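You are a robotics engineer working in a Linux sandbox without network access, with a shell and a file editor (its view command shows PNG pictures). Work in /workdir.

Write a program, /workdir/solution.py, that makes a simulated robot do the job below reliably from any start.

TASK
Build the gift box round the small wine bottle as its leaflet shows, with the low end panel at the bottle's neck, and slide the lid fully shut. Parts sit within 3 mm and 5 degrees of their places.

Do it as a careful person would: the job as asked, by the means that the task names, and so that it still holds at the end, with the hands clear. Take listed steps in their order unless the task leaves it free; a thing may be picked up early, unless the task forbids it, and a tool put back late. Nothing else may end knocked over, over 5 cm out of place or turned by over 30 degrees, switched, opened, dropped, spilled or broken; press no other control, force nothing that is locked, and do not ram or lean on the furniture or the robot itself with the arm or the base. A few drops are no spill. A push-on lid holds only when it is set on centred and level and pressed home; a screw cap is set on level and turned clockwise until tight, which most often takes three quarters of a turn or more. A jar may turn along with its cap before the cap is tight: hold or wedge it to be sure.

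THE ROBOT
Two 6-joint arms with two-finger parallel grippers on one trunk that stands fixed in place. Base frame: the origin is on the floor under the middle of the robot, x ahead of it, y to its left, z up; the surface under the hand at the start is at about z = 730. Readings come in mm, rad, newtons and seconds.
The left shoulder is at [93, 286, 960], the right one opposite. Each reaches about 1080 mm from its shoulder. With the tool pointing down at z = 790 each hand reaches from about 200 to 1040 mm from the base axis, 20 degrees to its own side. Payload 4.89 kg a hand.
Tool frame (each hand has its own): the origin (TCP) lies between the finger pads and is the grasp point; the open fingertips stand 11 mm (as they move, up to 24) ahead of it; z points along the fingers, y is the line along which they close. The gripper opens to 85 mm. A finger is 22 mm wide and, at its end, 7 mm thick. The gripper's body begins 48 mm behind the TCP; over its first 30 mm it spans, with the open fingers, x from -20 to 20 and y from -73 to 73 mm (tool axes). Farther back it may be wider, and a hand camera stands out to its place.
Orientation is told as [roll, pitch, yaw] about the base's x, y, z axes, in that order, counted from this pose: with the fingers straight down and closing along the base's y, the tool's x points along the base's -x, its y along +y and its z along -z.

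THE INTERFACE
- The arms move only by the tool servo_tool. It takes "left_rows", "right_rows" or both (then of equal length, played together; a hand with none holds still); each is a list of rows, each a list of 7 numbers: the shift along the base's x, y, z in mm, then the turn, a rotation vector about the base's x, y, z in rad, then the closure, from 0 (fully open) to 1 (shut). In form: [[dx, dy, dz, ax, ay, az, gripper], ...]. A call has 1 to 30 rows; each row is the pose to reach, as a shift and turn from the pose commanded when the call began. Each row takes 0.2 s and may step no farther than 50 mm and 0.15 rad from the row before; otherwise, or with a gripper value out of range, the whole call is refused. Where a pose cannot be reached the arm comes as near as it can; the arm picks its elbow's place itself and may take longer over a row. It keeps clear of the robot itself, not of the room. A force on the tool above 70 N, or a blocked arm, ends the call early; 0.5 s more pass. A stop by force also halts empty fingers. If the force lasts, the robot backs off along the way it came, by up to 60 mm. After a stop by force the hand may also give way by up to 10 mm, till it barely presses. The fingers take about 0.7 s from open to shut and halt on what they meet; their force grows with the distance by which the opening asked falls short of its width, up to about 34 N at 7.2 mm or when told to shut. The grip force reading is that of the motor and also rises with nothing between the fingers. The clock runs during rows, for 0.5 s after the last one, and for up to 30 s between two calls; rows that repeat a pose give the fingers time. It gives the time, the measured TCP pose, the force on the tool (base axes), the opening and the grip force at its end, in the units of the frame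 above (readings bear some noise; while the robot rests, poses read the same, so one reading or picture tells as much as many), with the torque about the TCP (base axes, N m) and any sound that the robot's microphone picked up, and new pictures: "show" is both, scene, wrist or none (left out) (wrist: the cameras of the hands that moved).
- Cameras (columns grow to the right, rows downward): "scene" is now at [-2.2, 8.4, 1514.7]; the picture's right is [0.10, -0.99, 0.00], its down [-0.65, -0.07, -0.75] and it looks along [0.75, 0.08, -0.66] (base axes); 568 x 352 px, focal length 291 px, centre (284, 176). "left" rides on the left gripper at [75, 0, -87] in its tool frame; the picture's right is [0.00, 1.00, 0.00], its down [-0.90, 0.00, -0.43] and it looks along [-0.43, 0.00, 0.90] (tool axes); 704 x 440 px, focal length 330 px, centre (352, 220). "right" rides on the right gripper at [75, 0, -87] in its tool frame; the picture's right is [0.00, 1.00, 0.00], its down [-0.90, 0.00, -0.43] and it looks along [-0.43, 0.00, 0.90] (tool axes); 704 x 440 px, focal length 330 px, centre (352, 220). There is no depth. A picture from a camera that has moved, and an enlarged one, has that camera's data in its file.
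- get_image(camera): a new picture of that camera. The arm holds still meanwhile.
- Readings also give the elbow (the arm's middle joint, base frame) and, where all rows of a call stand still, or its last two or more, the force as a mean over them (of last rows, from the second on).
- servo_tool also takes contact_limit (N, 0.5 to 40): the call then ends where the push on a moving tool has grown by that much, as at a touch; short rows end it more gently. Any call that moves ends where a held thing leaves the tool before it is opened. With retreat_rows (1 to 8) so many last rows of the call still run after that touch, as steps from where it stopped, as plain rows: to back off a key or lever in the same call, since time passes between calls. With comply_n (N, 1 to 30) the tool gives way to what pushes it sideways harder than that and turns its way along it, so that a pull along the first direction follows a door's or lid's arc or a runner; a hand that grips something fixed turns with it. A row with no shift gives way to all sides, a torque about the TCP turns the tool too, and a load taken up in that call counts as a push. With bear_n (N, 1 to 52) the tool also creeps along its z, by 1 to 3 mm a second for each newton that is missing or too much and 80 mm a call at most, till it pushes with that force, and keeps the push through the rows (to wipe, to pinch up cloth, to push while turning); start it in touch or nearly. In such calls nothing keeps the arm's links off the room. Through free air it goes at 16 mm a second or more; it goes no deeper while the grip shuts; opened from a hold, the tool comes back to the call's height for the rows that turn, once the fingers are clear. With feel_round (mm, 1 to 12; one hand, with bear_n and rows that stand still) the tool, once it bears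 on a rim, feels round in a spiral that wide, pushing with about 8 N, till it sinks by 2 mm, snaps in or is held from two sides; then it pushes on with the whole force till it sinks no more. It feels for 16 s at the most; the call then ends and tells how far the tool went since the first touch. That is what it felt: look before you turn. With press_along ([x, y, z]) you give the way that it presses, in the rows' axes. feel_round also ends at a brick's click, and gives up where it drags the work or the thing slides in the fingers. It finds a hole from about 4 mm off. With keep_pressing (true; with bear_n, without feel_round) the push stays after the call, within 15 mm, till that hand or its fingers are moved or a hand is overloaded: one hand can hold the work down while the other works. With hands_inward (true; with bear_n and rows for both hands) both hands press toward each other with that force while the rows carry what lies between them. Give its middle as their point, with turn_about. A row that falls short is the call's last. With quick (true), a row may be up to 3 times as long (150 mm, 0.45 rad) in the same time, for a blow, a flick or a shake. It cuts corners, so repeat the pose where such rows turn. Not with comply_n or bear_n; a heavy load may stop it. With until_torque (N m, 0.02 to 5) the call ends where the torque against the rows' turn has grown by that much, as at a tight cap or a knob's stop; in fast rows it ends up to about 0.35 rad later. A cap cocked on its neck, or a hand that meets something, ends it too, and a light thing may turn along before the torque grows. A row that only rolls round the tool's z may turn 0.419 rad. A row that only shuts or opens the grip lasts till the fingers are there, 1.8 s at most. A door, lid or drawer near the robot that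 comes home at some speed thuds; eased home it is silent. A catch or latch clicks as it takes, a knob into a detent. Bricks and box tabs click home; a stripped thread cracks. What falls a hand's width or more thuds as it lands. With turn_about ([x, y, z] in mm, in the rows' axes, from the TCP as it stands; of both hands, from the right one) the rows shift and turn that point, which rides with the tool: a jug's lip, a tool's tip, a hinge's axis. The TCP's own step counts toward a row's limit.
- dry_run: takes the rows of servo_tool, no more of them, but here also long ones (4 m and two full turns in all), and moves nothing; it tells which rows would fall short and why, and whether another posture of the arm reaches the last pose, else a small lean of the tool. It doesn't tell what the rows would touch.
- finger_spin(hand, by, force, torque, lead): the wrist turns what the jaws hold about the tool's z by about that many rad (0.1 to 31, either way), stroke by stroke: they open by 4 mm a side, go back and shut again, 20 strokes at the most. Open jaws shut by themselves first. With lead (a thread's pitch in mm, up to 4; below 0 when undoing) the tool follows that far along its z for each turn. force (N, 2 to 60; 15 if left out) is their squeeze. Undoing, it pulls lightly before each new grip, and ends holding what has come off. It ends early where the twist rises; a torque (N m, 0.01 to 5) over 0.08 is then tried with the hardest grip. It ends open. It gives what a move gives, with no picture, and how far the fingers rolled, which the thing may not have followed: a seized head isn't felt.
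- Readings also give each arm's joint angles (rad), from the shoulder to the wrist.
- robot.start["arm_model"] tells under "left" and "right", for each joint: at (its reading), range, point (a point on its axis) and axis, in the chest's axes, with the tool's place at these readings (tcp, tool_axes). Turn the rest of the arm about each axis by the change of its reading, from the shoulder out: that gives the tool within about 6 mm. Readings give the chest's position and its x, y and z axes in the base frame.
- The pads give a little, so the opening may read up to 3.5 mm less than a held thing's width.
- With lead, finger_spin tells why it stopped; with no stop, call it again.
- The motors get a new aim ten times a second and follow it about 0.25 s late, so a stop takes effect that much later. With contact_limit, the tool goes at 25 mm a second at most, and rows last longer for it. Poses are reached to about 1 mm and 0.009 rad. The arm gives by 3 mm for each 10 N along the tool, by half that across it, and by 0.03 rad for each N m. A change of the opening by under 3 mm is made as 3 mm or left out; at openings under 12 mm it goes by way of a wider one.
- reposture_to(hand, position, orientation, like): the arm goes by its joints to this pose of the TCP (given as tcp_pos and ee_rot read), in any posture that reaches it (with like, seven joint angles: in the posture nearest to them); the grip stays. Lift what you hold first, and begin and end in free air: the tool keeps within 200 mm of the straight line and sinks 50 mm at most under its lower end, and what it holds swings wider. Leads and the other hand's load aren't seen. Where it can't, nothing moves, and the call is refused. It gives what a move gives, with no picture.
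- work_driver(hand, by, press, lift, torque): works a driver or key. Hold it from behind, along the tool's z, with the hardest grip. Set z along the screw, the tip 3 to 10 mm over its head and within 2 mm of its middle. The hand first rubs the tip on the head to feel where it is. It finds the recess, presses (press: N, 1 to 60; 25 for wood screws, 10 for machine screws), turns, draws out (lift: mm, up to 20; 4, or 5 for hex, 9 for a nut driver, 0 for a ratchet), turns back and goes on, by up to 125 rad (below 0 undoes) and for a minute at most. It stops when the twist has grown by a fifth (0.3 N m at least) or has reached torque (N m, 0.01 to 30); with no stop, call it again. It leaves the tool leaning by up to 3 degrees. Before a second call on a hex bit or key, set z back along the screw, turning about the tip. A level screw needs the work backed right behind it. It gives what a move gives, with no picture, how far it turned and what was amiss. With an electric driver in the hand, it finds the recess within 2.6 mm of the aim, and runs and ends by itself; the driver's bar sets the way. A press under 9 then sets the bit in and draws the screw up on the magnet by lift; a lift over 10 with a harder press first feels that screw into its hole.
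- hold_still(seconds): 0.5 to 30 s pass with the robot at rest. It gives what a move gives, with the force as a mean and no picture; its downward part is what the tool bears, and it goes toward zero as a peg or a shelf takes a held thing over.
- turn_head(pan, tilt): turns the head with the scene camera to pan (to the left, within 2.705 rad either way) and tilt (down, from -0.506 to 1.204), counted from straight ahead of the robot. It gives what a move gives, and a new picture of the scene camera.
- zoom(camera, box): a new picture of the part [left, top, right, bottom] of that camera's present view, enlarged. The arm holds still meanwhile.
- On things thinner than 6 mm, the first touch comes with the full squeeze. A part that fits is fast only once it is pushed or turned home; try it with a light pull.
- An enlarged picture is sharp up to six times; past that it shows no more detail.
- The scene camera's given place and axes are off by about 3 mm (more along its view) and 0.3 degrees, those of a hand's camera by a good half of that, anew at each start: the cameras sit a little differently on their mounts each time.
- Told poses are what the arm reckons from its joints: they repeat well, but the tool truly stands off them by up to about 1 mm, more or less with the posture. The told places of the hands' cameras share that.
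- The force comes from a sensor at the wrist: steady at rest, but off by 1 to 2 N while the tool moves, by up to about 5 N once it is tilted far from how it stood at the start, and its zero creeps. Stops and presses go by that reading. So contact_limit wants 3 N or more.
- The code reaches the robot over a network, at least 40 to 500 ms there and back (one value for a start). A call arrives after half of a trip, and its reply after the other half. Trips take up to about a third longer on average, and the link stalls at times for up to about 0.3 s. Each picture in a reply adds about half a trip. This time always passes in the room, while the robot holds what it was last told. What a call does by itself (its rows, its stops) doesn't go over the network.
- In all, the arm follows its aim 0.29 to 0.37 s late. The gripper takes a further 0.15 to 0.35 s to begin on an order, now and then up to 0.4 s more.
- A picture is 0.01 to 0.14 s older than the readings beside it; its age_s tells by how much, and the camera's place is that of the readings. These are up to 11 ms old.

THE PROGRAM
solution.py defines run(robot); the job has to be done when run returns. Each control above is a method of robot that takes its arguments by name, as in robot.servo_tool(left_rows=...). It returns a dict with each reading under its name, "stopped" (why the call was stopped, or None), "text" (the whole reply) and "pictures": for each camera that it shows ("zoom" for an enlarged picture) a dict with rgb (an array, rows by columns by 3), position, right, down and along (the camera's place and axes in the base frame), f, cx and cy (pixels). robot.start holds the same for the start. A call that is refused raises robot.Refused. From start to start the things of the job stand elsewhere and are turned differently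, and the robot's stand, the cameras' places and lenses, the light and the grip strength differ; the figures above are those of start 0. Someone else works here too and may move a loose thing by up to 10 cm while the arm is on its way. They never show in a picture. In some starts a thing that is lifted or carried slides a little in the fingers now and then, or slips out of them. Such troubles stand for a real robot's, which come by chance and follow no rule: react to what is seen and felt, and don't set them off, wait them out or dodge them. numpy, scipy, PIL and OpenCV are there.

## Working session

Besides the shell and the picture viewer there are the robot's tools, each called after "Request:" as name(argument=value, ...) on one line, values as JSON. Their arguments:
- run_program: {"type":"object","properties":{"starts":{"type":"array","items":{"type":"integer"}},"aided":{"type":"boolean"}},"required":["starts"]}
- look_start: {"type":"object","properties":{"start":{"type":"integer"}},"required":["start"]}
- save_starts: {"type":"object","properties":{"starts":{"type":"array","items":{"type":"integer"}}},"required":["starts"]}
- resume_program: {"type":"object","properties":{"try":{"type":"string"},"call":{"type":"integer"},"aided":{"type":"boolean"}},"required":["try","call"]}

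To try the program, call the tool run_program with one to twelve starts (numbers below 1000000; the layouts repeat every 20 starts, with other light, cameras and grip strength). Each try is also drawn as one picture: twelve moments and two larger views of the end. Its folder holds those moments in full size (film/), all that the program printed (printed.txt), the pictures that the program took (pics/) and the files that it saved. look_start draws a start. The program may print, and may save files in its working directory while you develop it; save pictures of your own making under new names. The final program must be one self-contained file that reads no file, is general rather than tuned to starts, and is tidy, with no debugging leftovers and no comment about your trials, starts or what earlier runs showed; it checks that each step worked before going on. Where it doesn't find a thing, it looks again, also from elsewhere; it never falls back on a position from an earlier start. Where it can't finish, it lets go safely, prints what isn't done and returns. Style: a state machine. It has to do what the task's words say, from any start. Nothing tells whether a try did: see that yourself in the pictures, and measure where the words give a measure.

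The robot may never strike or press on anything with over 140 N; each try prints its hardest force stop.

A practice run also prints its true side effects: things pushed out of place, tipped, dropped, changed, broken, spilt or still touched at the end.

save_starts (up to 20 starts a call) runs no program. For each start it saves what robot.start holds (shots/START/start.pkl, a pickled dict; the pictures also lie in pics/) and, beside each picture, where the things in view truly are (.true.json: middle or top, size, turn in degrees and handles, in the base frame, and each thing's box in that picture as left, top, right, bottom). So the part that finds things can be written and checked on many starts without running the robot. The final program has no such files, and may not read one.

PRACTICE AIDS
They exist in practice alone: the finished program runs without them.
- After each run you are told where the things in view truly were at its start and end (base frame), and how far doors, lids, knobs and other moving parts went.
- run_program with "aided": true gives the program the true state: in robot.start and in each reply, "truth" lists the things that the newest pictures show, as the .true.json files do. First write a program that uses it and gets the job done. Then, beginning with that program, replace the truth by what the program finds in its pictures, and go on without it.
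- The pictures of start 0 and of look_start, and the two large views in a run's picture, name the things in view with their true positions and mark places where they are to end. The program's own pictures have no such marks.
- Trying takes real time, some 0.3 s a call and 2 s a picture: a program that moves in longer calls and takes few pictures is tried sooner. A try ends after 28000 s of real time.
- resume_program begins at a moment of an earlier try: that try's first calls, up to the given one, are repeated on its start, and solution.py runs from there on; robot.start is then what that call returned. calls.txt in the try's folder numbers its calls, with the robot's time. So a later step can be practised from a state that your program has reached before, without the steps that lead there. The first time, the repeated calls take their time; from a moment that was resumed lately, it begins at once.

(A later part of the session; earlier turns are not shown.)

```bash
cd /workdir/dev; cat src/c_vision.py
```

```text
# ---------------------------------------------------------------------------- fitting models to pictures

EDGE_CONTRAST = 0.025
GAMMA = 2.2

# For each material: the logarithms of red and of blue over green, how far they may stray,
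# and the least and greatest logarithm of green.
MATERIALS = {'teal': (-0.36, 0.03, 0.2, 3.0, 6.0), 'pine': (0.18, -0.29, 0.19, 3.3, 6.0),
             'walnut': (0.3, -0.25, 0.25, 0.0, 4.55), 'cherry': (0.5, -0.39, 0.26, 2.0, 4.9),
             'wood': (0.24, -0.27, 0.27, 0.0, 6.0), 'capsule': (1.3, 0.2, 0.8, 0.0, 5.0)}
FLOOR_TINT = np.array([1.14, 1.0, 0.765])


def likeness(colours, material):
    """For each colour, from 0 to 1, how well it suits a material."""
    red, blue, stray, darkest, brightest = MATERIALS[material]
    logs = np.log(colours + 5)
    green = logs[..., 1]
    off = np.hypot(logs[..., 0] - green - red, logs[..., 2] - green - blue)
    shade = np.minimum(green - darkest, brightest - green)
    return np.clip(np.minimum(3 * (1.15 - off / stray), 1 + 4 * shade), 0, 1)


class View:
    """A picture with its camera's pose, and the boxes of the robot that stood in it."""

    def __init__(self, picture, pose, gains, robot_solids):
        self.pose = pose
        light = (picture['rgb'] * gains).astype(np.float32) ** GAMMA
        self.image = cv2.GaussianBlur(light, (0, 0), 0.8) ** (1 / GAMMA)
        self.size = np.array(self.image.shape[1::-1])
        self.focal = picture['f']
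        self.centre = np.array([picture['cx'], picture['cy']]) - 0.5
        self.robot_solids = robot_solids

    @property
    def eye(self):
        return self.pose[:3, 3]

    def project(self, points):
        local = (points - self.eye) @ self.pose[:3, :3]
        return self.centre + self.focal * local[..., :2] / np.maximum(local[..., 2:], 1e-3)

    def on_plane(self, pixels, z):
        """Where the rays through these pixels meet the level plane at z."""
        flat = (np.asarray(pixels, float) - self.centre) / self.focal
        rays = flat @ self.pose[:3, :2].T + self.pose[:3, 2]
        return self.eye + rays * ((z - self.eye[2]) / np.minimum(rays[..., 2:], -1e-3))

    def shows(self, points, solids):
        """Which points lie in the picture and are hidden neither by the boxes nor by the robot."""
        pixels = self.project(points)
        seen = ((pixels > 4) & (pixels < self.size - 5)).all(-1)
        seen[seen] = ~hidden(self.eye, points[seen], np.concatenate([solids, self.robot_solids]))
        return seen

    def sample(self, pixels):
        pixels = pixels.astype(np.float32)
        return cv2.remap(self.image, pixels[..., 0], pixels[..., 1], cv2.INTER_LINEAR,
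                         borderMode=cv2.BORDER_REPLICATE)

    def read(self, values, points):
        """Looks up a map of the picture's size where the points appear; 0 outside it."""
        pixels = np.rint(self.project(points)).astype(int)
        inside = ((pixels >= 0) & (pixels < self.size)).all(-1)
        pixels[~inside] = 0
        return values[pixels[..., 1], pixels[..., 0]] * inside

    def edge_maps(self, blur):
        """For eight directions across an edge, how clear such an edge is near each pixel."""
        brightness = np.linalg.norm(self.image, axis=2) + 60
        down, right = np.gradient(self.image, axis=(0, 1))
        changes = [np.linalg.norm(right * np.cos(a) + down * np.sin(a), axis=2) / brightness
                   for a in np.arange(8) * np.pi / 8]
        maps = [np.clip((changes[k] - changes[k - 4] - EDGE_CONTRAST / 2) / 0.05, 0, 1) for k in range(8)]
        disc = cv2.getStructuringElement(cv2.MORPH_ELLIPSE, (2 * int(blur / 2) + 1,) * 2)
        return [cv2.GaussianBlur(cv2.dilate(merit.astype(np.float32), disc), (0, 0), blur) for merit in maps]


class Trace:
    """The edges of one body as they should appear in one view, and what the picture has there."""

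    def __init__(self, view, body, solids):
        self.view, self.body = view, body
        marks = body.shape.marks_for(placed(inverse(body.pose), view.eye))
        points = placed(body.pose, marks[:, 0])
        ahead = view.project(points + 0.5 * marks[:, 1] @ body.pose[:3, :3].T)
        pixels = view.project(points)
        keep = view.shows(points, solids)
        depth = np.linalg.norm(points - view.eye, axis=1)
        keep &= np.linalg.norm(ahead - pixels, axis=1) > 0.1 * view.focal / depth
        self.points, self.pixels = marks[keep, 0], pixels[keep]
        self.along = unit(ahead - pixels)[keep]
        self.across = self.along[:, ::-1] * (-1, 1)
        inside = view.project(points - 0.5 * marks[:, 2:].sum(1) @ body.pose[:3, :3].T) - pixels
        self.across[np.einsum('nj,nj->n', inside[keep], self.across) < 0] *= -1
        self.found = self.strength = None

    def __len__(self):
        return len(self.points)

    def contrast(self, reach):
        """Across each mark, from -reach to reach pixels: the change of light, the relative change
        of colour, and how well the colour a little farther in suits the body."""
        steps = np.arange(-reach - 1, reach + 4)
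        line = self.pixels[:, None] + steps[:, None] * self.across[:, None]
        colours = sum(self.view.sample(line + k * self.along[:, None]) for k in (-1.5, 0, 1.5)) / 3
        before, after = colours[:, :-4], colours[:, 2:-2]
        change = np.linalg.norm(after ** GAMMA - before ** GAMMA, axis=2)
        relative = np.linalg.norm(after - before, axis=2) / 2 / (np.linalg.norm(colours[:, 1:-3], axis=2) + 60)
        suits = likeness(colours, self.body.material) if self.body.material else np.ones(line.shape[:2])
        return change, relative, np.maximum(suits[:, 3:-1], suits[:, 4:]).clip(0.25)

    def match(self, reach):
        """Finds for each mark the most telling edge within reach."""
        change, relative, suits = self.contrast(reach + 1)
        before, here, after, relative = change[:, :-2], change[:, 1:-1], change[:, 2:], relative[:, 1:-1]
        steps = np.arange(-reach, reach + 1)
        peaks = ((here >= before) & (here > after) & (relative > EDGE_CONTRAST)) * suits[:, 1:-1]
        merit = peaks * np.minimum(relative, 0.15) * np.exp(-(steps / (reach + 0.5)) ** 2)
        best = (np.arange(len(self)), merit.argmax(1))
        bend = np.minimum(before[best] - 2 * here[best] + after[best], -1e-9)
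        offset = steps[best[1]] + np.clip((before[best] - after[best]) / (2 * bend), -1, 1)
        self.found = self.pixels + offset[:, None] * self.across
        self.strength = peaks[best] * np.minimum(relative[best] / 0.08, 1)

    def misses(self):
        pixels = self.view.project(placed(self.body.pose, self.points))
        return np.einsum('nj,nj->n', self.found - pixels, self.across)

    def slopes(self, freedom):
        """Pixels across each edge for each of the six motions of a freedom."""
        points = placed(self.body.pose, self.points)
        axes = self.view.pose[:3, :3]
        local = (points - self.view.eye) @ axes
        depth_part = -np.einsum('nj,nj->n', self.across, local[:, :2] / local[:, 2:])
        pull = self.view.focal / local[:, 2:] * np.column_stack([self.across, depth_part]) @ axes.T
        result = np.zeros((len(self), 6))
        for mover, sign in ((self.body, 1), (self.view, -1)):
            if mover in freedom.pivots:
                pivot = freedom.pivots[mover] @ freedom.motion
                result[:, :3] += sign * pull @ pivot[:3, :3]
                result[:, 3:] += sign * np.radians(np.cross(points - pivot[:3, 3], pull) @ pivot[:3, :3])
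        return result


class Freedom:
    """Lets bodies or cameras shift and turn together, each way by about its spread.

    The six motions are counted in the pivot's axes; without a pivot, in each mover's own.
    """

    def __init__(self, movers, spread, pivot=None):
        self.pivots = {mover: mover.pose if pivot is None else pivot for mover in movers}
        self.starts = {mover: mover.pose for mover in movers}
        self.spread = np.maximum(spread, 1e-3)
        self.value, self.expected = np.zeros(6), np.zeros(6)

    @property
    def motion(self):
        return frame(self.value[:3], self.value[3:])

    def add(self, change):
        self.value = self.value + change
        for mover, pivot in self.pivots.items():
            mover.pose = pivot @ self.motion @ inverse(pivot) @ self.starts[mover]


def traces_of(views, bodies, scenery):
    solids = np.concatenate([body.solids for body in dict.fromkeys([*bodies, *scenery])])
    traces = [Trace(view, body, solids) for view in views for body in bodies]
    return [trace for trace in traces if len(trace)]


def grid(*ranges):
    """All combinations of the six motions; each is 0 or (from, to, step)."""
    axes = [np.arange(r[0], r[1] + r[2] / 2, r[2]) if r else [0.0] for r in ranges]
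    return np.array(list(itertools.product(*axes)))


def scores(traces, freedom, changes, slack):
    """How well the edges would lie on contrast after each change, give or take `slack` mm."""
    total = np.zeros(len(changes))
    for trace in traces:
        moves = changes @ trace.slopes(freedom).T
        reach = int(min(np.abs(moves).max(), 90)) + 2
        _, relative, suits = trace.contrast(reach)
        merit = suits * np.clip((relative - EDGE_CONTRAST / 2) / 0.06, 0, 1)
        blur = max(0.7, slack * trace.view.focal / np.linalg.norm(trace.body.middle - trace.view.eye))
        merit = cv2.GaussianBlur(merit, (int(6 * blur) | 1, 1), blur)
        index = np.clip(np.rint(moves).astype(int) + reach, 0, 2 * reach)
        total += merit[np.arange(len(trace)), index].sum(1)
    return total


def search(views, bodies, scenery, freedom, changes, slack=0.7):
    """Moves a freedom to the best of many trial changes, as a start for `fit`.

    Where the pictures leave a doubt, things are taken to have stayed in place.
    """
    total = scores(traces_of(views, bodies, scenery), freedom, changes, slack)
    total += 3 * np.exp(-np.sum((freedom.value + changes) ** 2, 1) / 8)
    freedom.add(changes[total.argmax()])


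def fit(views, bodies, scenery, freedoms, reaches=(6, 4, 2, 2)):
    """Moves the freedoms till the bodies' edges lie on those of the pictures.

    Blur makes a body look a little fatter or thinner all round; that much is left out.
    """
    weight = np.concatenate([1 / freedom.spread ** 2 for freedom in freedoms])
    for reach in reaches:
        traces = traces_of(views, bodies, scenery)
        for trace in traces:
            trace.match(reach)
        for _ in range(3):
            normal = np.diag(weight)
            pull = -weight * np.concatenate([freedom.value for freedom in freedoms])
            for trace in traces:
                misses = trace.misses()
                trust = trace.strength / (1 + (misses / (0.3 * reach)) ** 2)
                slopes = np.hstack([trace.slopes(freedom) for freedom in freedoms])
                weighted = slopes.T * trust - np.outer(trust @ slopes, trust) / (trust.sum() + 8)
                normal = normal + weighted @ slopes
                pull = pull + weighted @ misses
            for freedom, change in zip(freedoms, np.linalg.solve(normal, pull).reshape(-1, 6)):
                freedom.add(change)


def support(views, bodies, scenery, within=1.3):
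    """The share of the bodies' visible edges that the pictures confirm."""
    traces = traces_of(views, bodies, scenery)
    confirmed = 0
    for trace in traces:
        trace.match(2)
        confirmed += np.sum((trace.strength > 0) & (np.abs(trace.misses()) < within))
    return confirmed / max(20, sum(map(len, traces)))
```

```bash
cd /workdir/dev; cat src/d_arm.py; cat src/e_bench.py
```

```text
# ---------------------------------------------------------------------------- the arms and cameras

FULL_OPENING = 85.0
GIVE_PER_N, TURN_PER_NM = np.array([0.15, 0.15, 0.3]), 0.03
TOOL_DOWN = np.diag([-1.0, 1.0, -1.0, 1.0])
HAND_CAMERA = frame((75, 0, -87), -25.5 * Y) @ frame(turn=90 * Z)


class Setback(Exception):
    """A step went wrong; the message tells how."""


def fingertip(opening):
    """How far ahead of the TCP the fingertips stand; they swing on links of 57 mm."""
    return 24 - 57.15 + np.sqrt(57.15 ** 2 - (opening / 2 - 6.2) ** 2)


@functools.lru_cache(None)
def finger_solids(opening):
    tip, inner = fingertip(opening), opening / 2
    spans = []
    for s in (-1, 1):
        spans += [(-11, 11, s * inner, s * (inner + 7), tip - 38, tip),
                  (-7.5, 7.5, s * (inner + 7), s * (inner + 14), tip - 42, tip - 7)]
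    return boxes(*spans)


@functools.lru_cache(None)
def palm_solids(opening):
    """Finger links, gripper body, camera and the box opposite the camera, in the tool frame."""
    tip, inner = fingertip(opening), opening / 2
    swing = 0.57 - np.arcsin((inner - 6.2) / 57.15)
    links = [((inner + 12, tip - 38), (inner + 27, tip - 57), 28), ((inner + 8, tip - 43), (13, -84), 39),
             ((inner + 23, tip - 52), (31 + 33 * np.cos(swing), -95 + 32 * np.sin(swing)), 28)]
    group = [boxes((-20, 20, -30, 30, -80, -48), (-20, 20, -64, 64, -96, -64), (-38, 38, -40, 40, -200, -76),
                   (62, 100, -16, 16, -122, -81), (-57, -30, -25, 25, -130, -78))]
    for s, (start, end, width) in itertools.product((-1, 1), links):
        group.append(beam((0, s * start[0], start[1]), (0, s * end[0], end[1]), X, width, 13))
    return np.concatenate(group)


@dataclass
class Posture:
    """How much reach an arm has left, how far its wrist is spun, and the beams along its links."""
    spare_reach: float
    spin: float
    beams: list

    def links(self):
        return np.concatenate([beam(start, end, across, size, size) for start, end, across, size in self.beams])


class Arm:
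    """One arm: its kinematics, its latest readings, what it holds and the rows that move it."""

    def __init__(self, robot, name):
        self.robot, self.name = robot, name
        self.side = 1 if name == 'left' else -1
        model = robot.start['arm_model'][name]
        points, axes = np.array(model['point']), np.array(model['axis'])
        self.base = points[0] + robot.start['chest position']
        self.upper = np.linalg.norm(cross(points[3] - points[1], axes[1]))
        self.fore = np.linalg.norm(cross(points[4] - points[3], axes[1]))
        self.offset = (points[5] - points[0]) @ axes[1]
        self.wrist = abs((points[6] - points[5]) @ axes[5])
        self.hand = abs((np.array(model['tcp']) - points[5]) @ axes[6])
        self.spin_limit = np.degrees(model['range'][6][1]) - 5
        self.load = self.hold = None
        self.bias = np.zeros(3)
        self.read(robot.start)
        self.asked = FULL_OPENING if self.opening > 80 else 0.0

    def read(self, reply):
        turn = Rotation.from_euler('xyz', reply[self.name + '_ee_rot']).as_rotvec(degrees=True)
        self.reading = frame(reply[self.name + '_tcp_pos'], turn) @ TOOL_DOWN
        self.opening = float(np.clip(reply[self.name + '_opening'], 0, FULL_OPENING))
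        self.wrench = np.array([reply[self.name + '_ft_force'], reply[self.name + '_wrist_torque']])
        self.believe(shifted(self.reading, self.bias))

    def believe(self, pose):
        self.pose = pose
        if self.load:
            self.load.pose = pose @ self.hold

    def carry(self, part):
        """From now on the part rides with the tool as it stands; None for an empty hand."""
        self.load = part
        self.hold = inverse(self.pose) @ part.pose if part else None

    def eased(self, goal, free):
        """The goal to ask for, so that the push which has come on since the wrench `free` dies away."""
        force, torque = self.wrench - free
        pose = frame(turn=np.degrees(TURN_PER_NM * torque)) @ goal
        pose[:3, 3] = goal[:3, 3] + goal[:3, :3] @ (GIVE_PER_N * (force @ goal[:3, :3]))
        return pose

    def posture(self, pose):
        """The elbow-up posture for a tool pose; None if it is out of reach or near a lock."""
        tool = pose[:3, 2]
        centre = pose[:3, 3] - self.hand * tool
        out = (centre - self.base)[:2]
        if np.linalg.norm(out) < 300:
            return None
        bearing = np.arctan2(out[1], out[0]) - np.arcsin(self.offset / np.linalg.norm(out))
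        ahead = np.cos(bearing) * X + np.sin(bearing) * Y
        aside = cross(Z, ahead)
        link = cross(tool, aside)
        if np.linalg.norm(link) < 0.35:
            return None
        link = unit(link)
        knuckle = centre - self.wrist * link
        root = knuckle - self.offset * aside
        reach = np.linalg.norm(root - self.base)
        spare = self.upper + self.fore - reach
        spin = np.degrees(np.arctan2(cross(link, pose[:3, 0]) @ tool, -link @ pose[:3, 0]))
        if spare < 6 or abs(spin) > self.spin_limit:
            return None
        line = (root - self.base) / reach
        foot = (reach ** 2 + self.upper ** 2 - self.fore ** 2) / (2 * reach)
        elbow = self.base + foot * line + np.sqrt(self.upper ** 2 - foot ** 2) * cross(line, aside)
        inward = np.sign(self.offset) * aside
        return Posture(spare, spin, [
            (centre - 60 * tool, centre + 60 * tool, link, 84), (knuckle - 60 * link, centre, aside, 84),
            (root - 60 * inward, knuckle, link, 84), (elbow, root, aside, 90),
            (self.base + 138 * inward, elbow + 138 * inward, aside, 130)])

    @property
    def solids(self):
        """The boxes of the arm and hand as they stand."""
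        hand = np.concatenate([finger_solids(round(self.opening)), palm_solids(round(self.opening))])
        posture = self.posture(self.pose)
        return np.concatenate([placed_boxes(self.pose, hand)] + ([posture.links] if posture else []))

    def follow(self, poses, **options):
        """Runs through poses, one for each row; tells why it stopped, if it did.

        The readings are noisier than the motion, so a goal that they confirm is taken as reached.
        """
        closure = 1 - self.asked / FULL_OPENING
        for first in range(0, len(poses), 29):
            chunk = poses[first:first + 29]
            rows = [[*(pose[:3, 3] - self.pose[:3, 3]), *np.radians(turn_between(self.pose, pose)), closure]
                    for pose in chunk + chunk[-1:]]
            reply = self.robot.servo_tool(**{self.name + '_rows': np.array(rows).tolist()}, show='none', **options)
            self.read(reply)
            distance, angle = apart(self.pose, chunk[-1])
            if reply['stopped'] or distance > 12:
                return reply['stopped'] or 'the arm fell short'
            if distance < 2.5 and angle < 1:
                self.believe(chunk[-1])
        return None

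    def line(self, goal, step=30.0, **options):
        return self.follow(between(self.pose, goal, step), **options)

    def set_opening(self, opening):
        self.asked = float(np.clip(opening, 0, FULL_OPENING))
        self.follow([self.pose] * 2)


def between(start, end, step=30.0, extra_turns=0):
    """Poses on a straight line, at most `step` mm and 7 degrees apart; the last is the end."""
    turned = sum(apart(blend(start, end, k / 4, extra_turns), blend(start, end, (k + 1) / 4, extra_turns))[1]
                 for k in range(4))
    count = int(max(apart(start, end)[0] / step, turned / min(7.0, step)) - 0.01) + 1
    return [blend(start, end, k / count, extra_turns) for k in range(1, count + 1)]


class Cameras:
    """Takes pictures and corrects their told poses by what calibration has found."""

    def __init__(self, robot, arms):
        self.robot, self.arms = robot, arms
        names = ['scene'] + [arm.name for arm in arms]
        self.mounts = {name: np.eye(4) for name in names}
        self.shifts = {name: np.zeros(3) for name in names}
        self.gains = {name: np.ones(3) for name in names}
        self.overview = self.view('scene', robot.start['pictures']['scene'])

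    def told(self, name, picture):
        pose = from_axes(*(picture[key] for key in ('right', 'down', 'along', 'position')))
        pose[:3, :3] = Rotation.from_matrix(pose[:3, :3]).as_matrix()
        return shifted(pose, self.shifts[name])

    def view(self, name, picture):
        robot_solids = grown(np.concatenate([arm.solids for arm in self.arms]), 2.0)
        return View(picture, self.told(name, picture) @ self.mounts[name], self.gains[name], robot_solids)

    def balance(self, name, views, floor):
        """Takes the colour cast out of a camera's pictures, by the pine of the floor in the first."""
        points = placed(floor.pose, list(itertools.product(range(-40, 41, 10), range(-50, 41, 10), (0,))))
        colour = np.median(views[0].sample(views[0].project(points)[None])[0], 0)
        gains = np.clip(FLOOR_TINT * colour[1] / colour, 0.85, 1.18)
        self.gains[name] = self.gains[name] * gains
        for view in views:
            view.image *= gains

    def hand(self, arm):
        """A picture from a hand. Its pose is the steadiest measure of the tool's."""
        picture = self.robot.get_image(camera=arm.name)['pictures'][arm.name]
        arm.believe(self.told(arm.name, picture) @ inverse(HAND_CAMERA))
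        arm.bias = arm.pose[:3, 3] - arm.reading[:3, 3]
        return self.view(arm.name, picture)

    def turn_head(self, pan, tilt):
        self.overview = self.view('scene', self.robot.turn_head(pan=pan, tilt=tilt)['pictures']['scene'])

    def scene(self, points):
        """The part of the head's view that shows these points, enlarged."""
        size = self.overview.size
        pixels = self.overview.project(points)
        low, high = pixels.min(0) - 4, pixels.max(0) + 4
        extent = size * np.clip(np.max((high - low) / size), 1 / 6, 1)
        corner = np.clip((low + high - extent) / 2, 0, size - extent)
        box = [int(value) for value in (*corner, *(corner + extent))]
        return self.view('scene', self.robot.zoom(camera='scene', box=box)['pictures']['zoom'])


# ---------------------------------------------------------------------------- what stands on the table

def find_kit(view):
    """The kit's rough pose, from the teal of its board as seen from above; None if it isn't seen."""
    cell, half = 5.0, 100
    xs, ys = np.arange(-200, 1800, cell), np.arange(-1200, 1200, cell)
    ground = np.stack([*np.meshgrid(xs, ys), np.full((len(ys), len(xs)), TABLE_HEIGHT + BOARD_TOP - TABLE_TOP)], -1)
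    teal = view.read(likeness(view.image, 'teal'), ground).astype(np.float32)
    offsets = np.stack(np.meshgrid(*[np.arange(-half, half + 1) * cell] * 2), -1)

    def covered(group, margin=0):
        return (np.abs(offsets[:, :, None] - group[:, 3, :2]) < group[:, 4, :2] + margin).all(-1).any(-1)

    laid_out = np.concatenate([FLOOR.solids, RACKS.solids])
    bare = covered(BOARD.solids) & ~covered(laid_out)
    pattern = (2.0 * bare - covered(BOARD.solids, 50)).astype(np.float32)
    best = (0.45 * bare.sum(), None)
    for yaw in np.arange(-180, 180, 2.0):
        turned = cv2.warpAffine(pattern, cv2.getRotationMatrix2D((half, half), -yaw, 1), pattern.shape)
        _, score, _, (i, j) = cv2.minMaxLoc(cv2.matchTemplate(teal, turned, cv2.TM_CCORR))
        if score > best[0]:
            best = (score, level(xs[i + half], ys[j + half], TABLE_HEIGHT - TABLE_TOP, yaw))
    return best[1]


def laid(shape, up):
    """The pose of a shape that rests on z = 0 with one of its own axes pointing up."""
    axis = np.cross(up, Z) if abs(up[2]) < 1 else X
    pose = frame(turn=angle_between(up, Z) * axis)
    return shifted(pose, -placed(pose, shape.corners)[:, 2].min() * Z)


class Bench:
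    """The believed poses of the kit's fixtures and parts, and the ways to measure them."""

    def __init__(self, kit):
        self.board, self.racks, self.floor = Body(BOARD, kit), Body(RACKS, kit), Body(FLOOR, kit)
        self.parts = [Part(kind, kit @ home) for kind, home in RACKED]
        self.missing = [(BOTTLE, placed(kit, (50, -450, 0))), (FOOT_CRADLE, placed(kit, (0, 300, 0)))]

    @property
    def bodies(self):
        return [self.board, self.racks, self.floor, *self.parts]

    @property
    def box(self):
        return [self.floor] + [part for part in self.parts if part.step is not None]

    def obstacles(self, *without):
        group = [body.solids for body in self.bodies if body not in without]
        group += [boxes((near[0] - 120, near[0] + 120, near[1] - 120, near[1] + 120, 0, TABLE_HEIGHT + 210))
                  for kind, near in self.missing if kind is BOTTLE]
        return np.concatenate(group + [placed_boxes(self.board.pose, TABLE_AND_LEAFLETS)])

    def seat(self, step, short=0.0):
        """The pose of a step's part in the box, or `short` mm before it gets there."""
        return shifted(self.floor.pose @ STEPS[step][1], short * self.way_out(step))

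    def way_out(self, step):
        return self.floor.pose[:3, :3] @ STEPS[step][0].way_out

    def shortfall(self, part, step):
        """How far a part still is from its seat, along its way in."""
        return (part.middle - placed(self.seat(step), part.shape.middle)) @ self.way_out(step)

    def is_engaged(self, part, step):
        """Whether a part sits in the box on the way to its seat."""
        short = self.shortfall(part, step)
        return short < part.kind.entries[0] - 2 and is_near(part.pose, self.seat(step, short), 4, 5)

    def place_box(self, x, y, yaw):
        self.floor.pose = level(x, y, self.board.pose[2, 3], yaw)
        for part in self.box[1:]:
            part.pose = self.seat(part.step)

    def lose(self, part):
        """Notes that a part is no longer where it was believed to be."""
        self.parts.remove(part)
        self.missing.append((part.kind, part.middle))

    def ground(self, points):
        """The height of the table, board, rack or floor under each point."""
        heights = np.full(len(points), self.board.pose[2, 3] + TABLE_TOP)
        for box in np.concatenate([self.board.solids, self.racks.solids, self.floor.solids]):
            over = (np.abs((points - box[3]) @ box[:2].T) < box[4, :2]).all(1)
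            heights[over] = np.maximum(heights[over], box[3, 2] + box[4, 2])
        return heights

    def support(self, views, *bodies):
        return support(views, bodies, self.bodies)

    def measure_kit(self, views, reach, camera_spread=None):
        """Fits the whole kit as it was laid out, and with it the cameras' common error."""
        kit = Freedom(self.bodies, (20, 20, 1.5, 0, 0, 3), self.board.pose)
        features = [self.board, self.racks, self.floor, *(p for p in self.parts if p.kind is LID)]
        span, turn = (-reach, reach, reach / 8), (-reach / 8, reach / 8, reach / 32)
        search(views[:1], features, self.bodies, kit, grid(span, span, 0, 0, 0, turn), reach / 12)
        fit(views[:1], features, self.bodies, [kit], (4, 3))
        if camera_spread:
            camera = Freedom(views, camera_spread)
            fit(views, [self.floor], self.bodies, [kit, camera], (14, 10, 7, 5, 3))
            fit(views, features, self.bodies, [kit, camera], (3, 2, 2))
            return camera.motion
        return None

    def measure_head(self, views):
        """The error of the head's camera, once the kit's pose is known."""
        camera = Freedom(views, (3, 3, 5, 0.3, 0.3, 0.3))
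        span = (-0.9, 0.9, 0.06)
        search(views, self.bodies, self.bodies, camera, grid(0, 0, 0, span, span, 0), 1.5)
        fit(views, self.bodies, self.bodies, [camera], (5, 4, 3, 2, 2))
        return camera.motion

    def tell_apart(self, views, part):
        """Turns a part to one of its lookalikes, if the pictures confirm that one better."""
        poses = [part.pose @ level(0, 0, 0, yaw) for yaw in (0, *part.kind.lookalikes)]
        merits = []
        for part.pose in poses:
            merits.append(self.support(views, part) + 0.04 * (not merits))
        part.pose = poses[np.argmax(merits)]

    def measure_loose(self, views, part, reach=10.0):
        """Fits a part that lies or stands near where it is believed to be; gives its support."""
        spread = (8, 8, 0.3, 0.7, 0.7, 8)
        freedom = Freedom([part], spread, level(*part.middle))
        for share in (1, 0.3):
            span, turn = (-reach * share, reach * share, reach * share / 8), (-9 * share, 9 * share, 1.5 * share)
            search(views, [part], self.bodies, freedom, grid(span, span, 0, 0, 0, turn), reach * share / 10)
        fit(views, [part], self.bodies, [freedom], (4, 3, 2, 2))
        self.tell_apart(views, part)
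        return self.support(views, part)

    def measure_box(self, views):
        """Fits the floor, which lies loose on the board, with all that is built on it."""
        self.place_box(*self.floor.pose[:2, 3], heading(self.floor.pose[:3, 0]))
        features = [body for body in self.box if body.shape is not BOTTLE.shape]
        box = Freedom(self.box, (4, 4, 0.5, 0.1, 0.1, 2), self.floor.pose)
        for reach, step in ((24, 2), (4, 0.5)):
            span, turn = (-reach, reach, step), (-reach / 4, reach / 4, step / 2)
            search(views, features, self.bodies, box, grid(span, span, 0, 0, 0, turn), step / 2)
        others = [Freedom([view], (0.8, 0.8, 0.8, 0.03, 0.03, 0.05)) for view in views[1:]]
        fit(views, features, self.bodies, [box, *others], (4, 3, 2))
        return self.support(views, *features)

    def measure_held(self, views, arm):
        """Fits a held part, which can slide and turn between the pads; gives its support."""
        part, expected, pads = arm.load, arm.load.pose, arm.pose @ frame(10 * Z)
        slip = Freedom([part], (8, 0.7, 8, 0.7, 8, 0.7), pads)
        for reach in (14, 5, 2):
            span = (-reach, reach, reach / 8)
            search(views, [part], self.bodies, slip, grid(span, 0, span, 0, span, 0), reach / 10)
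        fit(views, [part], self.bodies, [slip], (4, 3, 2, 2))
        if is_near(expected, part.pose, 2.2, 1.5):
            part.pose = expected
            fit(views, [part], self.bodies, [Freedom([part], (0.35, 0.5, 0.35, 0.4, 0.3, 0.4), pads)], (4, 3, 2, 2))
        arm.carry(part)
        return self.support(views, part)

    def measure_offered(self, views, part):
        """Fits a part that the other hand holds out."""
        freedom = Freedom([part], (2, 2, 2, 1, 1, 1), level(*part.middle))
        span = (-4, 4, 0.5)
        search(views, [part], self.bodies, freedom, grid(span, span, span, 0, 0, 0))
        fit(views, [part], self.bodies, [freedom], (4, 3, 2, 2))
        return self.support(views, part)

    def measure_seated(self, views, part):
        """Fits a part that has been let go at its seat; gives its support."""
        along, up = part.kind.play
        pivot = level(*part.middle, heading(self.floor.pose[:3, 0]))
        freedom = Freedom([part], (0.4, along, up, up / 2, up / 2, 1), pivot)
        search(views, [part], self.bodies, freedom, grid(0, (-3 * along, 3 * along, 0.6), (-up, 3 * up, 0.6), 0, 0, 0))
        fit(views, [part], self.bodies, [freedom], (4, 3, 2, 2))
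        self.tell_apart(views, part)
        return self.support(views, part)

    def guesses(self, view, kind, count):
        """The resting poses of a kind of part that best suit one picture's colours and edges."""
        colour = likeness(view.image, kind.material)
        pixels = np.argwhere(colour > 0.5)[:, ::-1]
        scale = view.focal / np.linalg.norm(view.on_plane(view.centre, self.board.pose[2, 3]) - view.eye)
        pixels = pixels[np.unique(pixels // max(1.0, 3 * scale), axis=0, return_index=True)[1]]
        maps = np.stack(view.edge_maps(max(1.0, 1.5 * scale)))
        found = []
        for up in kind.ups:
            rest = laid(kind.shape, up)
            anchor = placed(rest, kind.spots[0])
            places = self.places(view, pixels, anchor[2])
            for yaw in range(0, 360 // (len(kind.twins) if up[2] else 1), 5) if len(places) else ():
                pose = frame(turn=yaw * Z) @ shifted(rest, -anchor)
                spots = view.read(colour, places[:, None] + placed(pose, kind.spots)).mean(1)
                for group in clusters(np.nonzero(spots > 0.55)[0], places):
                    merit = spots[group] / 2 + outline_merit(view, maps, kind.shape, pose, places[group])
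                    found.append((merit.max(), shifted(pose, places[group[merit.argmax()]])))
        found.sort(key=lambda item: -item[0])
        chosen = []
        for _, pose in found:
            if len(chosen) < count and not any(is_near(pose, other, 8, 15) for other in chosen):
                chosen.append(pose)
        return chosen

    def places(self, view, pixels, height):
        """Where pixels would be if they showed something this high above its ground, in the open."""
        places = []
        for ground in self.board.pose[2, 3] + np.array([TABLE_TOP, BOARD_TOP, -1, 0, 11]):
            points = view.on_plane(pixels, ground + height)
            local = placed(inverse(self.board.pose), points)
            on_table = (np.abs(local[:, 0] + 25) < 215) & (np.abs(local[:, 1]) < 720)
            places.append(points[on_table & (np.abs(self.ground(points) - ground) < 0.9)])
        places = np.concatenate(places)
        known = grown(np.concatenate([part.solids for part in self.parts]), 2.0)
        return places[view.shows(places, known)]

    def locate(self, views, kind):
        """Searches pictures for a loose part; gives it with its support, or (None, 0)."""
        best = (None, 0.0)
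        for view in views:
            for pose in self.guesses(view, kind, 6):
                part = Part(kind, pose)
                confirmed = self.measure_loose([view], part, 4.0)
                if confirmed > best[1]:
                    best = (part, confirmed)
        return best


def clusters(indices, places):
    """Splits indices into groups whose places lie in the same square of 100 mm."""
    squares = places[indices, :2] // 100 @ (1, 1000)
    return [indices[squares == square] for square in np.unique(squares)]


def outline_merit(view, maps, shape, pose, places):
    """How clearly a shape's edges show, for a pose shifted to each of some neighbouring places."""
    middle = places.mean(0)
    marks = shape.marks_for(placed(inverse(pose), view.eye - middle))
    marks = marks[::len(marks) // 60 + 1]
    points = placed(pose, marks[:, 0])
    along = view.project(middle + points + marks[:, 1] @ pose[:3, :3].T) - view.project(middle + points)
    directions = np.rint(np.arctan2(along[:, 0], -along[:, 1]) * 8 / np.pi).astype(int) % 8
    pixels = np.clip(np.rint(view.project(places[:, None] + points)).astype(int), 0, view.size - 1)
    return maps[directions, pixels[..., 1], pixels[..., 0]].mean(1)
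```

```bash
cd /workdir/dev; cat src/f_planner.py
```

```text
# ---------------------------------------------------------------------------- planning grasps and ways

STAND_OFF = 65.0
HOVER_GAP = 22.0
WAY_GAP = 12.0
EASY_GAP = 4.0
TOUCH_GAP = 0.8


@dataclass(eq=False)
class Grasp:
    """A tool pose in the part's frame, the width between the pads, and how poor a hold it is."""
    pose: np.ndarray
    width: float
    cost: float


@dataclass
class Plan:
    """How an arm takes a part, which counts as turned about its z by `twin`."""
    cost: float
    part: Part
    arm: Arm
    grasp: Grasp
    twin: float
    opening: float
    direct: bool = True


@functools.lru_cache(None)
def grasps_of(kind):
    """All the ways to hold a part at its sites with enough of the pads on it."""
    grasps = []
    for rank, (axis, span) in enumerate(kind.sites):
        box = boxes(span)[0]
        middle, half, closing = box[3], box[4], np.eye(3)[axis]
        width = 2 * half[axis]
        steps = [np.arange(0.5 - h, h) if k != axis else [0.0] for k, h in enumerate(half)]
        face = np.array(list(itertools.product(*steps)))
        for angle, bite in itertools.product(np.arange(0, 360, 7.5), (12, 9, 6, 3, 2)):
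            ahead = placed(frame(turn=angle * closing), np.roll(closing, 1))
            across = np.cross(closing, ahead)
            area = np.sum((np.abs(face @ across) < 11) & (face @ ahead < bite))
            tcp = middle + (bite - fingertip(width)) * ahead
            cost = 0.7 * rank + 7 * (1 - area / min(len(face), 500)) + abs(bite - 9) / 20
            for sign in (1, -1) if area >= 90 else ():
                grasps.append(Grasp(from_axes(sign * across, sign * closing, ahead, tcp), width, cost))
    return [grasp for grasp in grasps if clearance(
        placed_boxes(grasp.pose, palm_solids(round(grasp.width))), kind.shape.solids) > 1]


def lean_cost(pose):
    lean = np.degrees(np.arccos(np.clip(-pose[2, 2], -1, 1)))
    return lean / 20 + (lean / 45) ** 2 if lean < 70 else np.inf


def hand_solids(opening):
    return np.concatenate([finger_solids(round(opening)), grown(palm_solids(round(opening)), 2.0)])


class Planner:
    """Chooses grasps, viewpoints and ways that the arms can reach without touching anything."""

    def __init__(self, bench, arms):
        self.bench, self.arms = bench, arms

    def gap(self, arm, pose, opening, obstacles, load=None):
        """The room left round an arm at a tool pose; minus infinity where it can't get."""
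        posture = arm.posture(pose)
        if posture is None:
            return -np.inf
        hand = hand_solids(opening) if load is None else np.concatenate([hand_solids(opening), load])
        return clearance(np.concatenate([placed_boxes(pose, hand), grown(posture.links, 10.0)]), obstacles)

    def rate(self, arm, grasp, poses, obstacles):
        """The cost of working at these tool poses, and how wide the fingers can open at the first."""
        postures = [arm.posture(pose) for pose in poses]
        if None in postures or (shut := min(self.gap(arm, p, grasp.width, obstacles) for p in poses)) < TOUCH_GAP:
            return np.inf, None
        spare, spin = min(p.spare_reach for p in postures), max(abs(p.spin) for p in postures)
        cost = max(0, 45 - spare) / 12 + max(0, spin - 100) / 40 + max(0, -arm.side * poses[0][1, 3]) / 150
        options = [(np.inf, None)]
        for wider, penalty in ((20, 0), (10, 0.7)):
            opening = min(FULL_OPENING, grasp.width + wider)
            gap = min(shut, *(self.gap(arm, pose, opening, obstacles) for pose in poses[:2]))
            if gap >= TOUCH_GAP:
                options.append((cost + penalty + 0.7 * max(0, EASY_GAP - gap), opening))
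        return min(options)

    def rate_pick(self, arm, grasp, pose, obstacles):
        tool = pose @ grasp.pose
        return self.rate(arm, grasp, [tool, backed(tool, STAND_OFF), shifted(tool, 30 * Z)], obstacles)

    def rate_place(self, arm, grasp, step, obstacles):
        entry = STEPS[step][0].entries[0]
        tools = [self.bench.seat(step, short) @ grasp.pose for short in (0, entry / 2, entry + HOVER_GAP)]
        return self.rate(arm, grasp, [tools[0], backed(tools[0], 25), *tools[1:]], obstacles)

    def can_place(self, arm, step):
        """Whether an arm can seat its load as it now lies in the fingers."""
        held = Grasp(inverse(arm.hold), arm.opening, 0.0)
        return self.rate_place(arm, held, step, grown(self.bench.obstacles(arm.load), -1.0))[0] < np.inf

    def picks(self, part, seat=None):
        """The ways to take a part as (least cost, twin, grasp), the most promising first."""
        options = []
        for twin in part.kind.twins:
            pose = part.pose @ level(0, 0, 0, twin)
            for grasp in grasps_of(part.kind):
                cost = grasp.cost + lean_cost(pose @ grasp.pose)
                options.append((cost if seat is None else cost + lean_cost(seat @ grasp.pose), twin, grasp))
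        return sorted((option for option in options if option[0] < np.inf), key=lambda option: option[0])

    def plan(self, part, step):
        """The best way for one hand to bring a part to its seat; None if there is none."""
        obstacles, best = self.bench.obstacles(part), None
        for least, twin, grasp in self.picks(part, self.bench.seat(step)):
            if best and least > best.cost - 0.3:
                break
            for arm in self.arms:
                cost, opening = self.rate_pick(arm, grasp, part.pose @ level(0, 0, 0, twin), obstacles)
                if cost < np.inf:
                    cost += least + self.rate_place(arm, grasp, step, obstacles)[0]
                if cost < (best.cost if best else np.inf):
                    best = Plan(cost, part, arm, grasp, twin, opening)
        return best

    def plan_fetch(self, part, step):
        """A way to take a part so that the other hand can take it over; None if there is none."""
        obstacles, tried = self.bench.obstacles(part), []
        for least, twin, grasp in self.picks(part):
            for arm in self.arms:
                if any(arm is other and is_near(grasp.pose, pose, 10, 20) for other, pose in tried):
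                    continue
                cost, opening = self.rate_pick(arm, grasp, part.pose @ level(0, 0, 0, twin), obstacles)
                if cost < 4:
                    tried.append((arm, grasp.pose))
                    if self.plan_meeting(part, step, arm, grasp.pose, grasp.width):
                        return Plan(least + cost, part, arm, grasp, twin, opening, direct=False)
        return None

    def plan_meeting(self, part, step, giver, held, width):
        """Where a hand, at pose `held` in the part's frame, offers the part, and how the other takes it."""
        taker = next(arm for arm in self.arms if arm is not giver)
        obstacles, seat = self.bench.obstacles(part), self.bench.seat(step)
        giving = placed_boxes(held, np.concatenate([hand_solids(width), hand_solids(min(FULL_OPENING, width + 14))]))
        options = [(grasp.cost + lean_cost(seat @ grasp.pose), grasp) for grasp in grasps_of(part.kind)]
        for cost, grasp in sorted(options, key=lambda option: option[0]):
            wide = min(FULL_OPENING, grasp.width + 20)
            if cost == np.inf or angle_between(held[:3, 2], grasp.pose[:3, 2]) < 55 or min(
                    clearance(placed_boxes(grasp.pose, hand_solids(w)), giving) for w in (wide, grasp.width)) < 2.5:
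                continue
            if self.rate_place(taker, grasp, step, obstacles)[0] == np.inf:
                continue
            for pose in self.meeting_poses(part, giver, held, grasp.pose):
                tools = [(giver, pose @ held), (taker, pose @ grasp.pose)]
                gaps = [self.gap(arm, backed(tool, back), FULL_OPENING, obstacles)
                        for arm, tool in tools for back in (0, STAND_OFF)]
                if min(gaps) > 20 and clearance(placed_boxes(pose, part.shape.solids), obstacles) > 25 and \
                        clearance(*(arm.posture(tool).links for arm, tool in tools)) > 50:
                    return pose @ held, Plan(cost, part, taker, grasp, 0, wide)
        return None

    def meeting_poses(self, part, giver, held, taken):
        """Poses of a part over the board's front in which each hand comes from its own side."""
        down, across = unit(held[:3, 2] + taken[:3, 2]), unit(held[:3, 2] - taken[:3, 2])
        own = from_axes(across, down, np.cross(across, down), part.shape.middle)
        for height, tip, yaw in itertools.product((110, 160), (0, 25), (0, 30, -30)):
            place = (min(self.bench.board.pose[0, 3] - 130, 640), 0, self.bench.board.pose[2, 3] + height)
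            upright = from_axes(-giver.side * Y, -Z, giver.side * X, (0, 0, 0))
            yield level(*place, yaw) @ frame(turn=-tip * Y) @ upright @ inverse(own)

    def free_place(self, arm):
        """A tool pose that has the load, turned as it is, just above bare board or table."""
        obstacles, load = self.surroundings(arm)
        part = arm.load
        foot = np.append(part.middle[:2], part.corners[:, 2].min())
        spots = placed(self.bench.board.pose, list(itertools.product(range(-160, 121, 35), range(-520, 521, 40), (0,))))
        spots[:, 2] = self.bench.ground(spots)
        for spot in sorted(spots, key=lambda spot: np.linalg.norm(spot - foot)):
            pose = shifted(arm.pose, spot + 16 * Z - foot)
            room = clearance(placed_boxes(pose, load), np.concatenate([b.solids for b in self.bench.bodies[1:] if b is not part]))
            if room > 30 and self.gap(arm, pose, arm.opening, obstacles, load) > WAY_GAP and self.way(arm, pose):
                return pose
        return None

    def surroundings(self, arm):
        """What an arm has to keep clear of as things stand, and its load in the tool's frame."""
        others = [grown(other.solids, 0.0 if other.load or arm.load else 25.0) for other in self.arms if other is not arm]
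        load = placed_boxes(arm.hold, arm.load.shape.solids) if arm.load else None
        return np.concatenate([self.bench.obstacles(arm.load), *others]), load

    def way(self, arm, goal):
        """Rows to a tool pose: straight, or else up, across and down. None if no way is free."""
        obstacles, load = self.surroundings(arm)

        def gap(pose):
            return self.gap(arm, pose, arm.opening, obstacles, load)

        def is_free(poses, margin):
            return all(gap(pose) >= margin for pose in poses[::-1])

        def pulled(pose, by):
            return shifted(pose, by * unit((arm.base - pose[:3, 3]) * (1, 1, 0)))

        @functools.lru_cache(None)
        def vias(end, height):
            pose = (arm.pose, goal)[end]
            places = [pulled(shifted(pose, (height - pose[2, 3]) * Z), by) for by in (0, 40, 90, 160)]
            return [via for via in places if gap(via) >= WAY_GAP and is_free(between(pose, via, 15.0), margins[end])]

        margins = [min(WAY_GAP, gap(pose) - 1) for pose in (arm.pose, goal)]
        if margins[1] < -1:
            return None
        straight = between(arm.pose, goal, 20.0)
        if is_free(straight, WAY_GAP if len(straight) > 2 else min(margins)):
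            return between(arm.pose, goal)
        top = max(arm.pose[2, 3], goal[2, 3])
        for bow, turns, rise in itertools.product((0, 130), (0, 1, -1), (0, 30, 60, 100, 150, 220, -40)):
            for first, last in itertools.product(vias(0, top + rise)[:2], vias(1, top + rise)[:2]):
                across = between(first, last, 25.0, turns)
                across = [pulled(pose, bow * np.sin(np.pi * (k + 1) / len(across))) for k, pose in enumerate(across)]
                if is_free(across, WAY_GAP):
                    across = [row for a, b in zip([first] + across, across) for row in between(a, b, 40.0)]
                    return between(arm.pose, first) + across + between(last, goal)
        return None

    def viewpoints(self, arm, target, distance, yaws=(0, 45, -45, 90, -90), leans=(0, 15, 30, 45), tilts=(0,)):
        """Tool poses from which a hand sees a point, the steepest first.

        The hand tilts towards its camera, is turned by a yaw from the arm's own direction,
        and leans back towards its shoulder.
        """
        outward = unit((target - arm.base) * (1, 1, 0))
        in_tool = placed(HAND_CAMERA, distance * unit((0, -0.15, 1)))
        obstacles, _ = self.surroundings(arm)
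        scenery = self.bench.obstacles()
        for lean, tilt, yaw in itertools.product(leans, tilts, yaws):
            turn = frame(turn=lean * np.cross(outward, Z)) @ level(0, 0, 0, heading(outward) + yaw)
            turn = turn @ frame(turn=-tilt * Y) @ TOOL_DOWN
            pose = shifted(turn, target - placed(turn, in_tool))
            eye = placed(pose, HAND_CAMERA[:3, 3])
            in_sight = not hidden(eye, target[None] + 0.1 * (eye - target), scenery)[0]
            if in_sight and self.gap(arm, pose, FULL_OPENING, obstacles) > 20:
                yield pose

    def cross_viewpoints(self, arm, part, first_eye):
        """Tool poses from which a hand sees much of a part, across another line of sight; best first."""
        obstacles = np.concatenate([self.bench.obstacles(part)] + [other.solids for other in self.arms if other is not arm])
        points, sight = placed(part.pose, part.shape.marks[:, 0]), unit(part.middle - first_eye)

        def merit(pose):
            eye = placed(pose, HAND_CAMERA[:3, 3])
            return np.mean(~hidden(eye, points, obstacles)) * np.linalg.norm(cross(sight, unit(part.middle - eye)))

        return sorted(self.viewpoints(arm, part.middle, 290, range(-100, 101, 20), (0, 20), (20, 35, 50)), key=merit)[::-1]
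```

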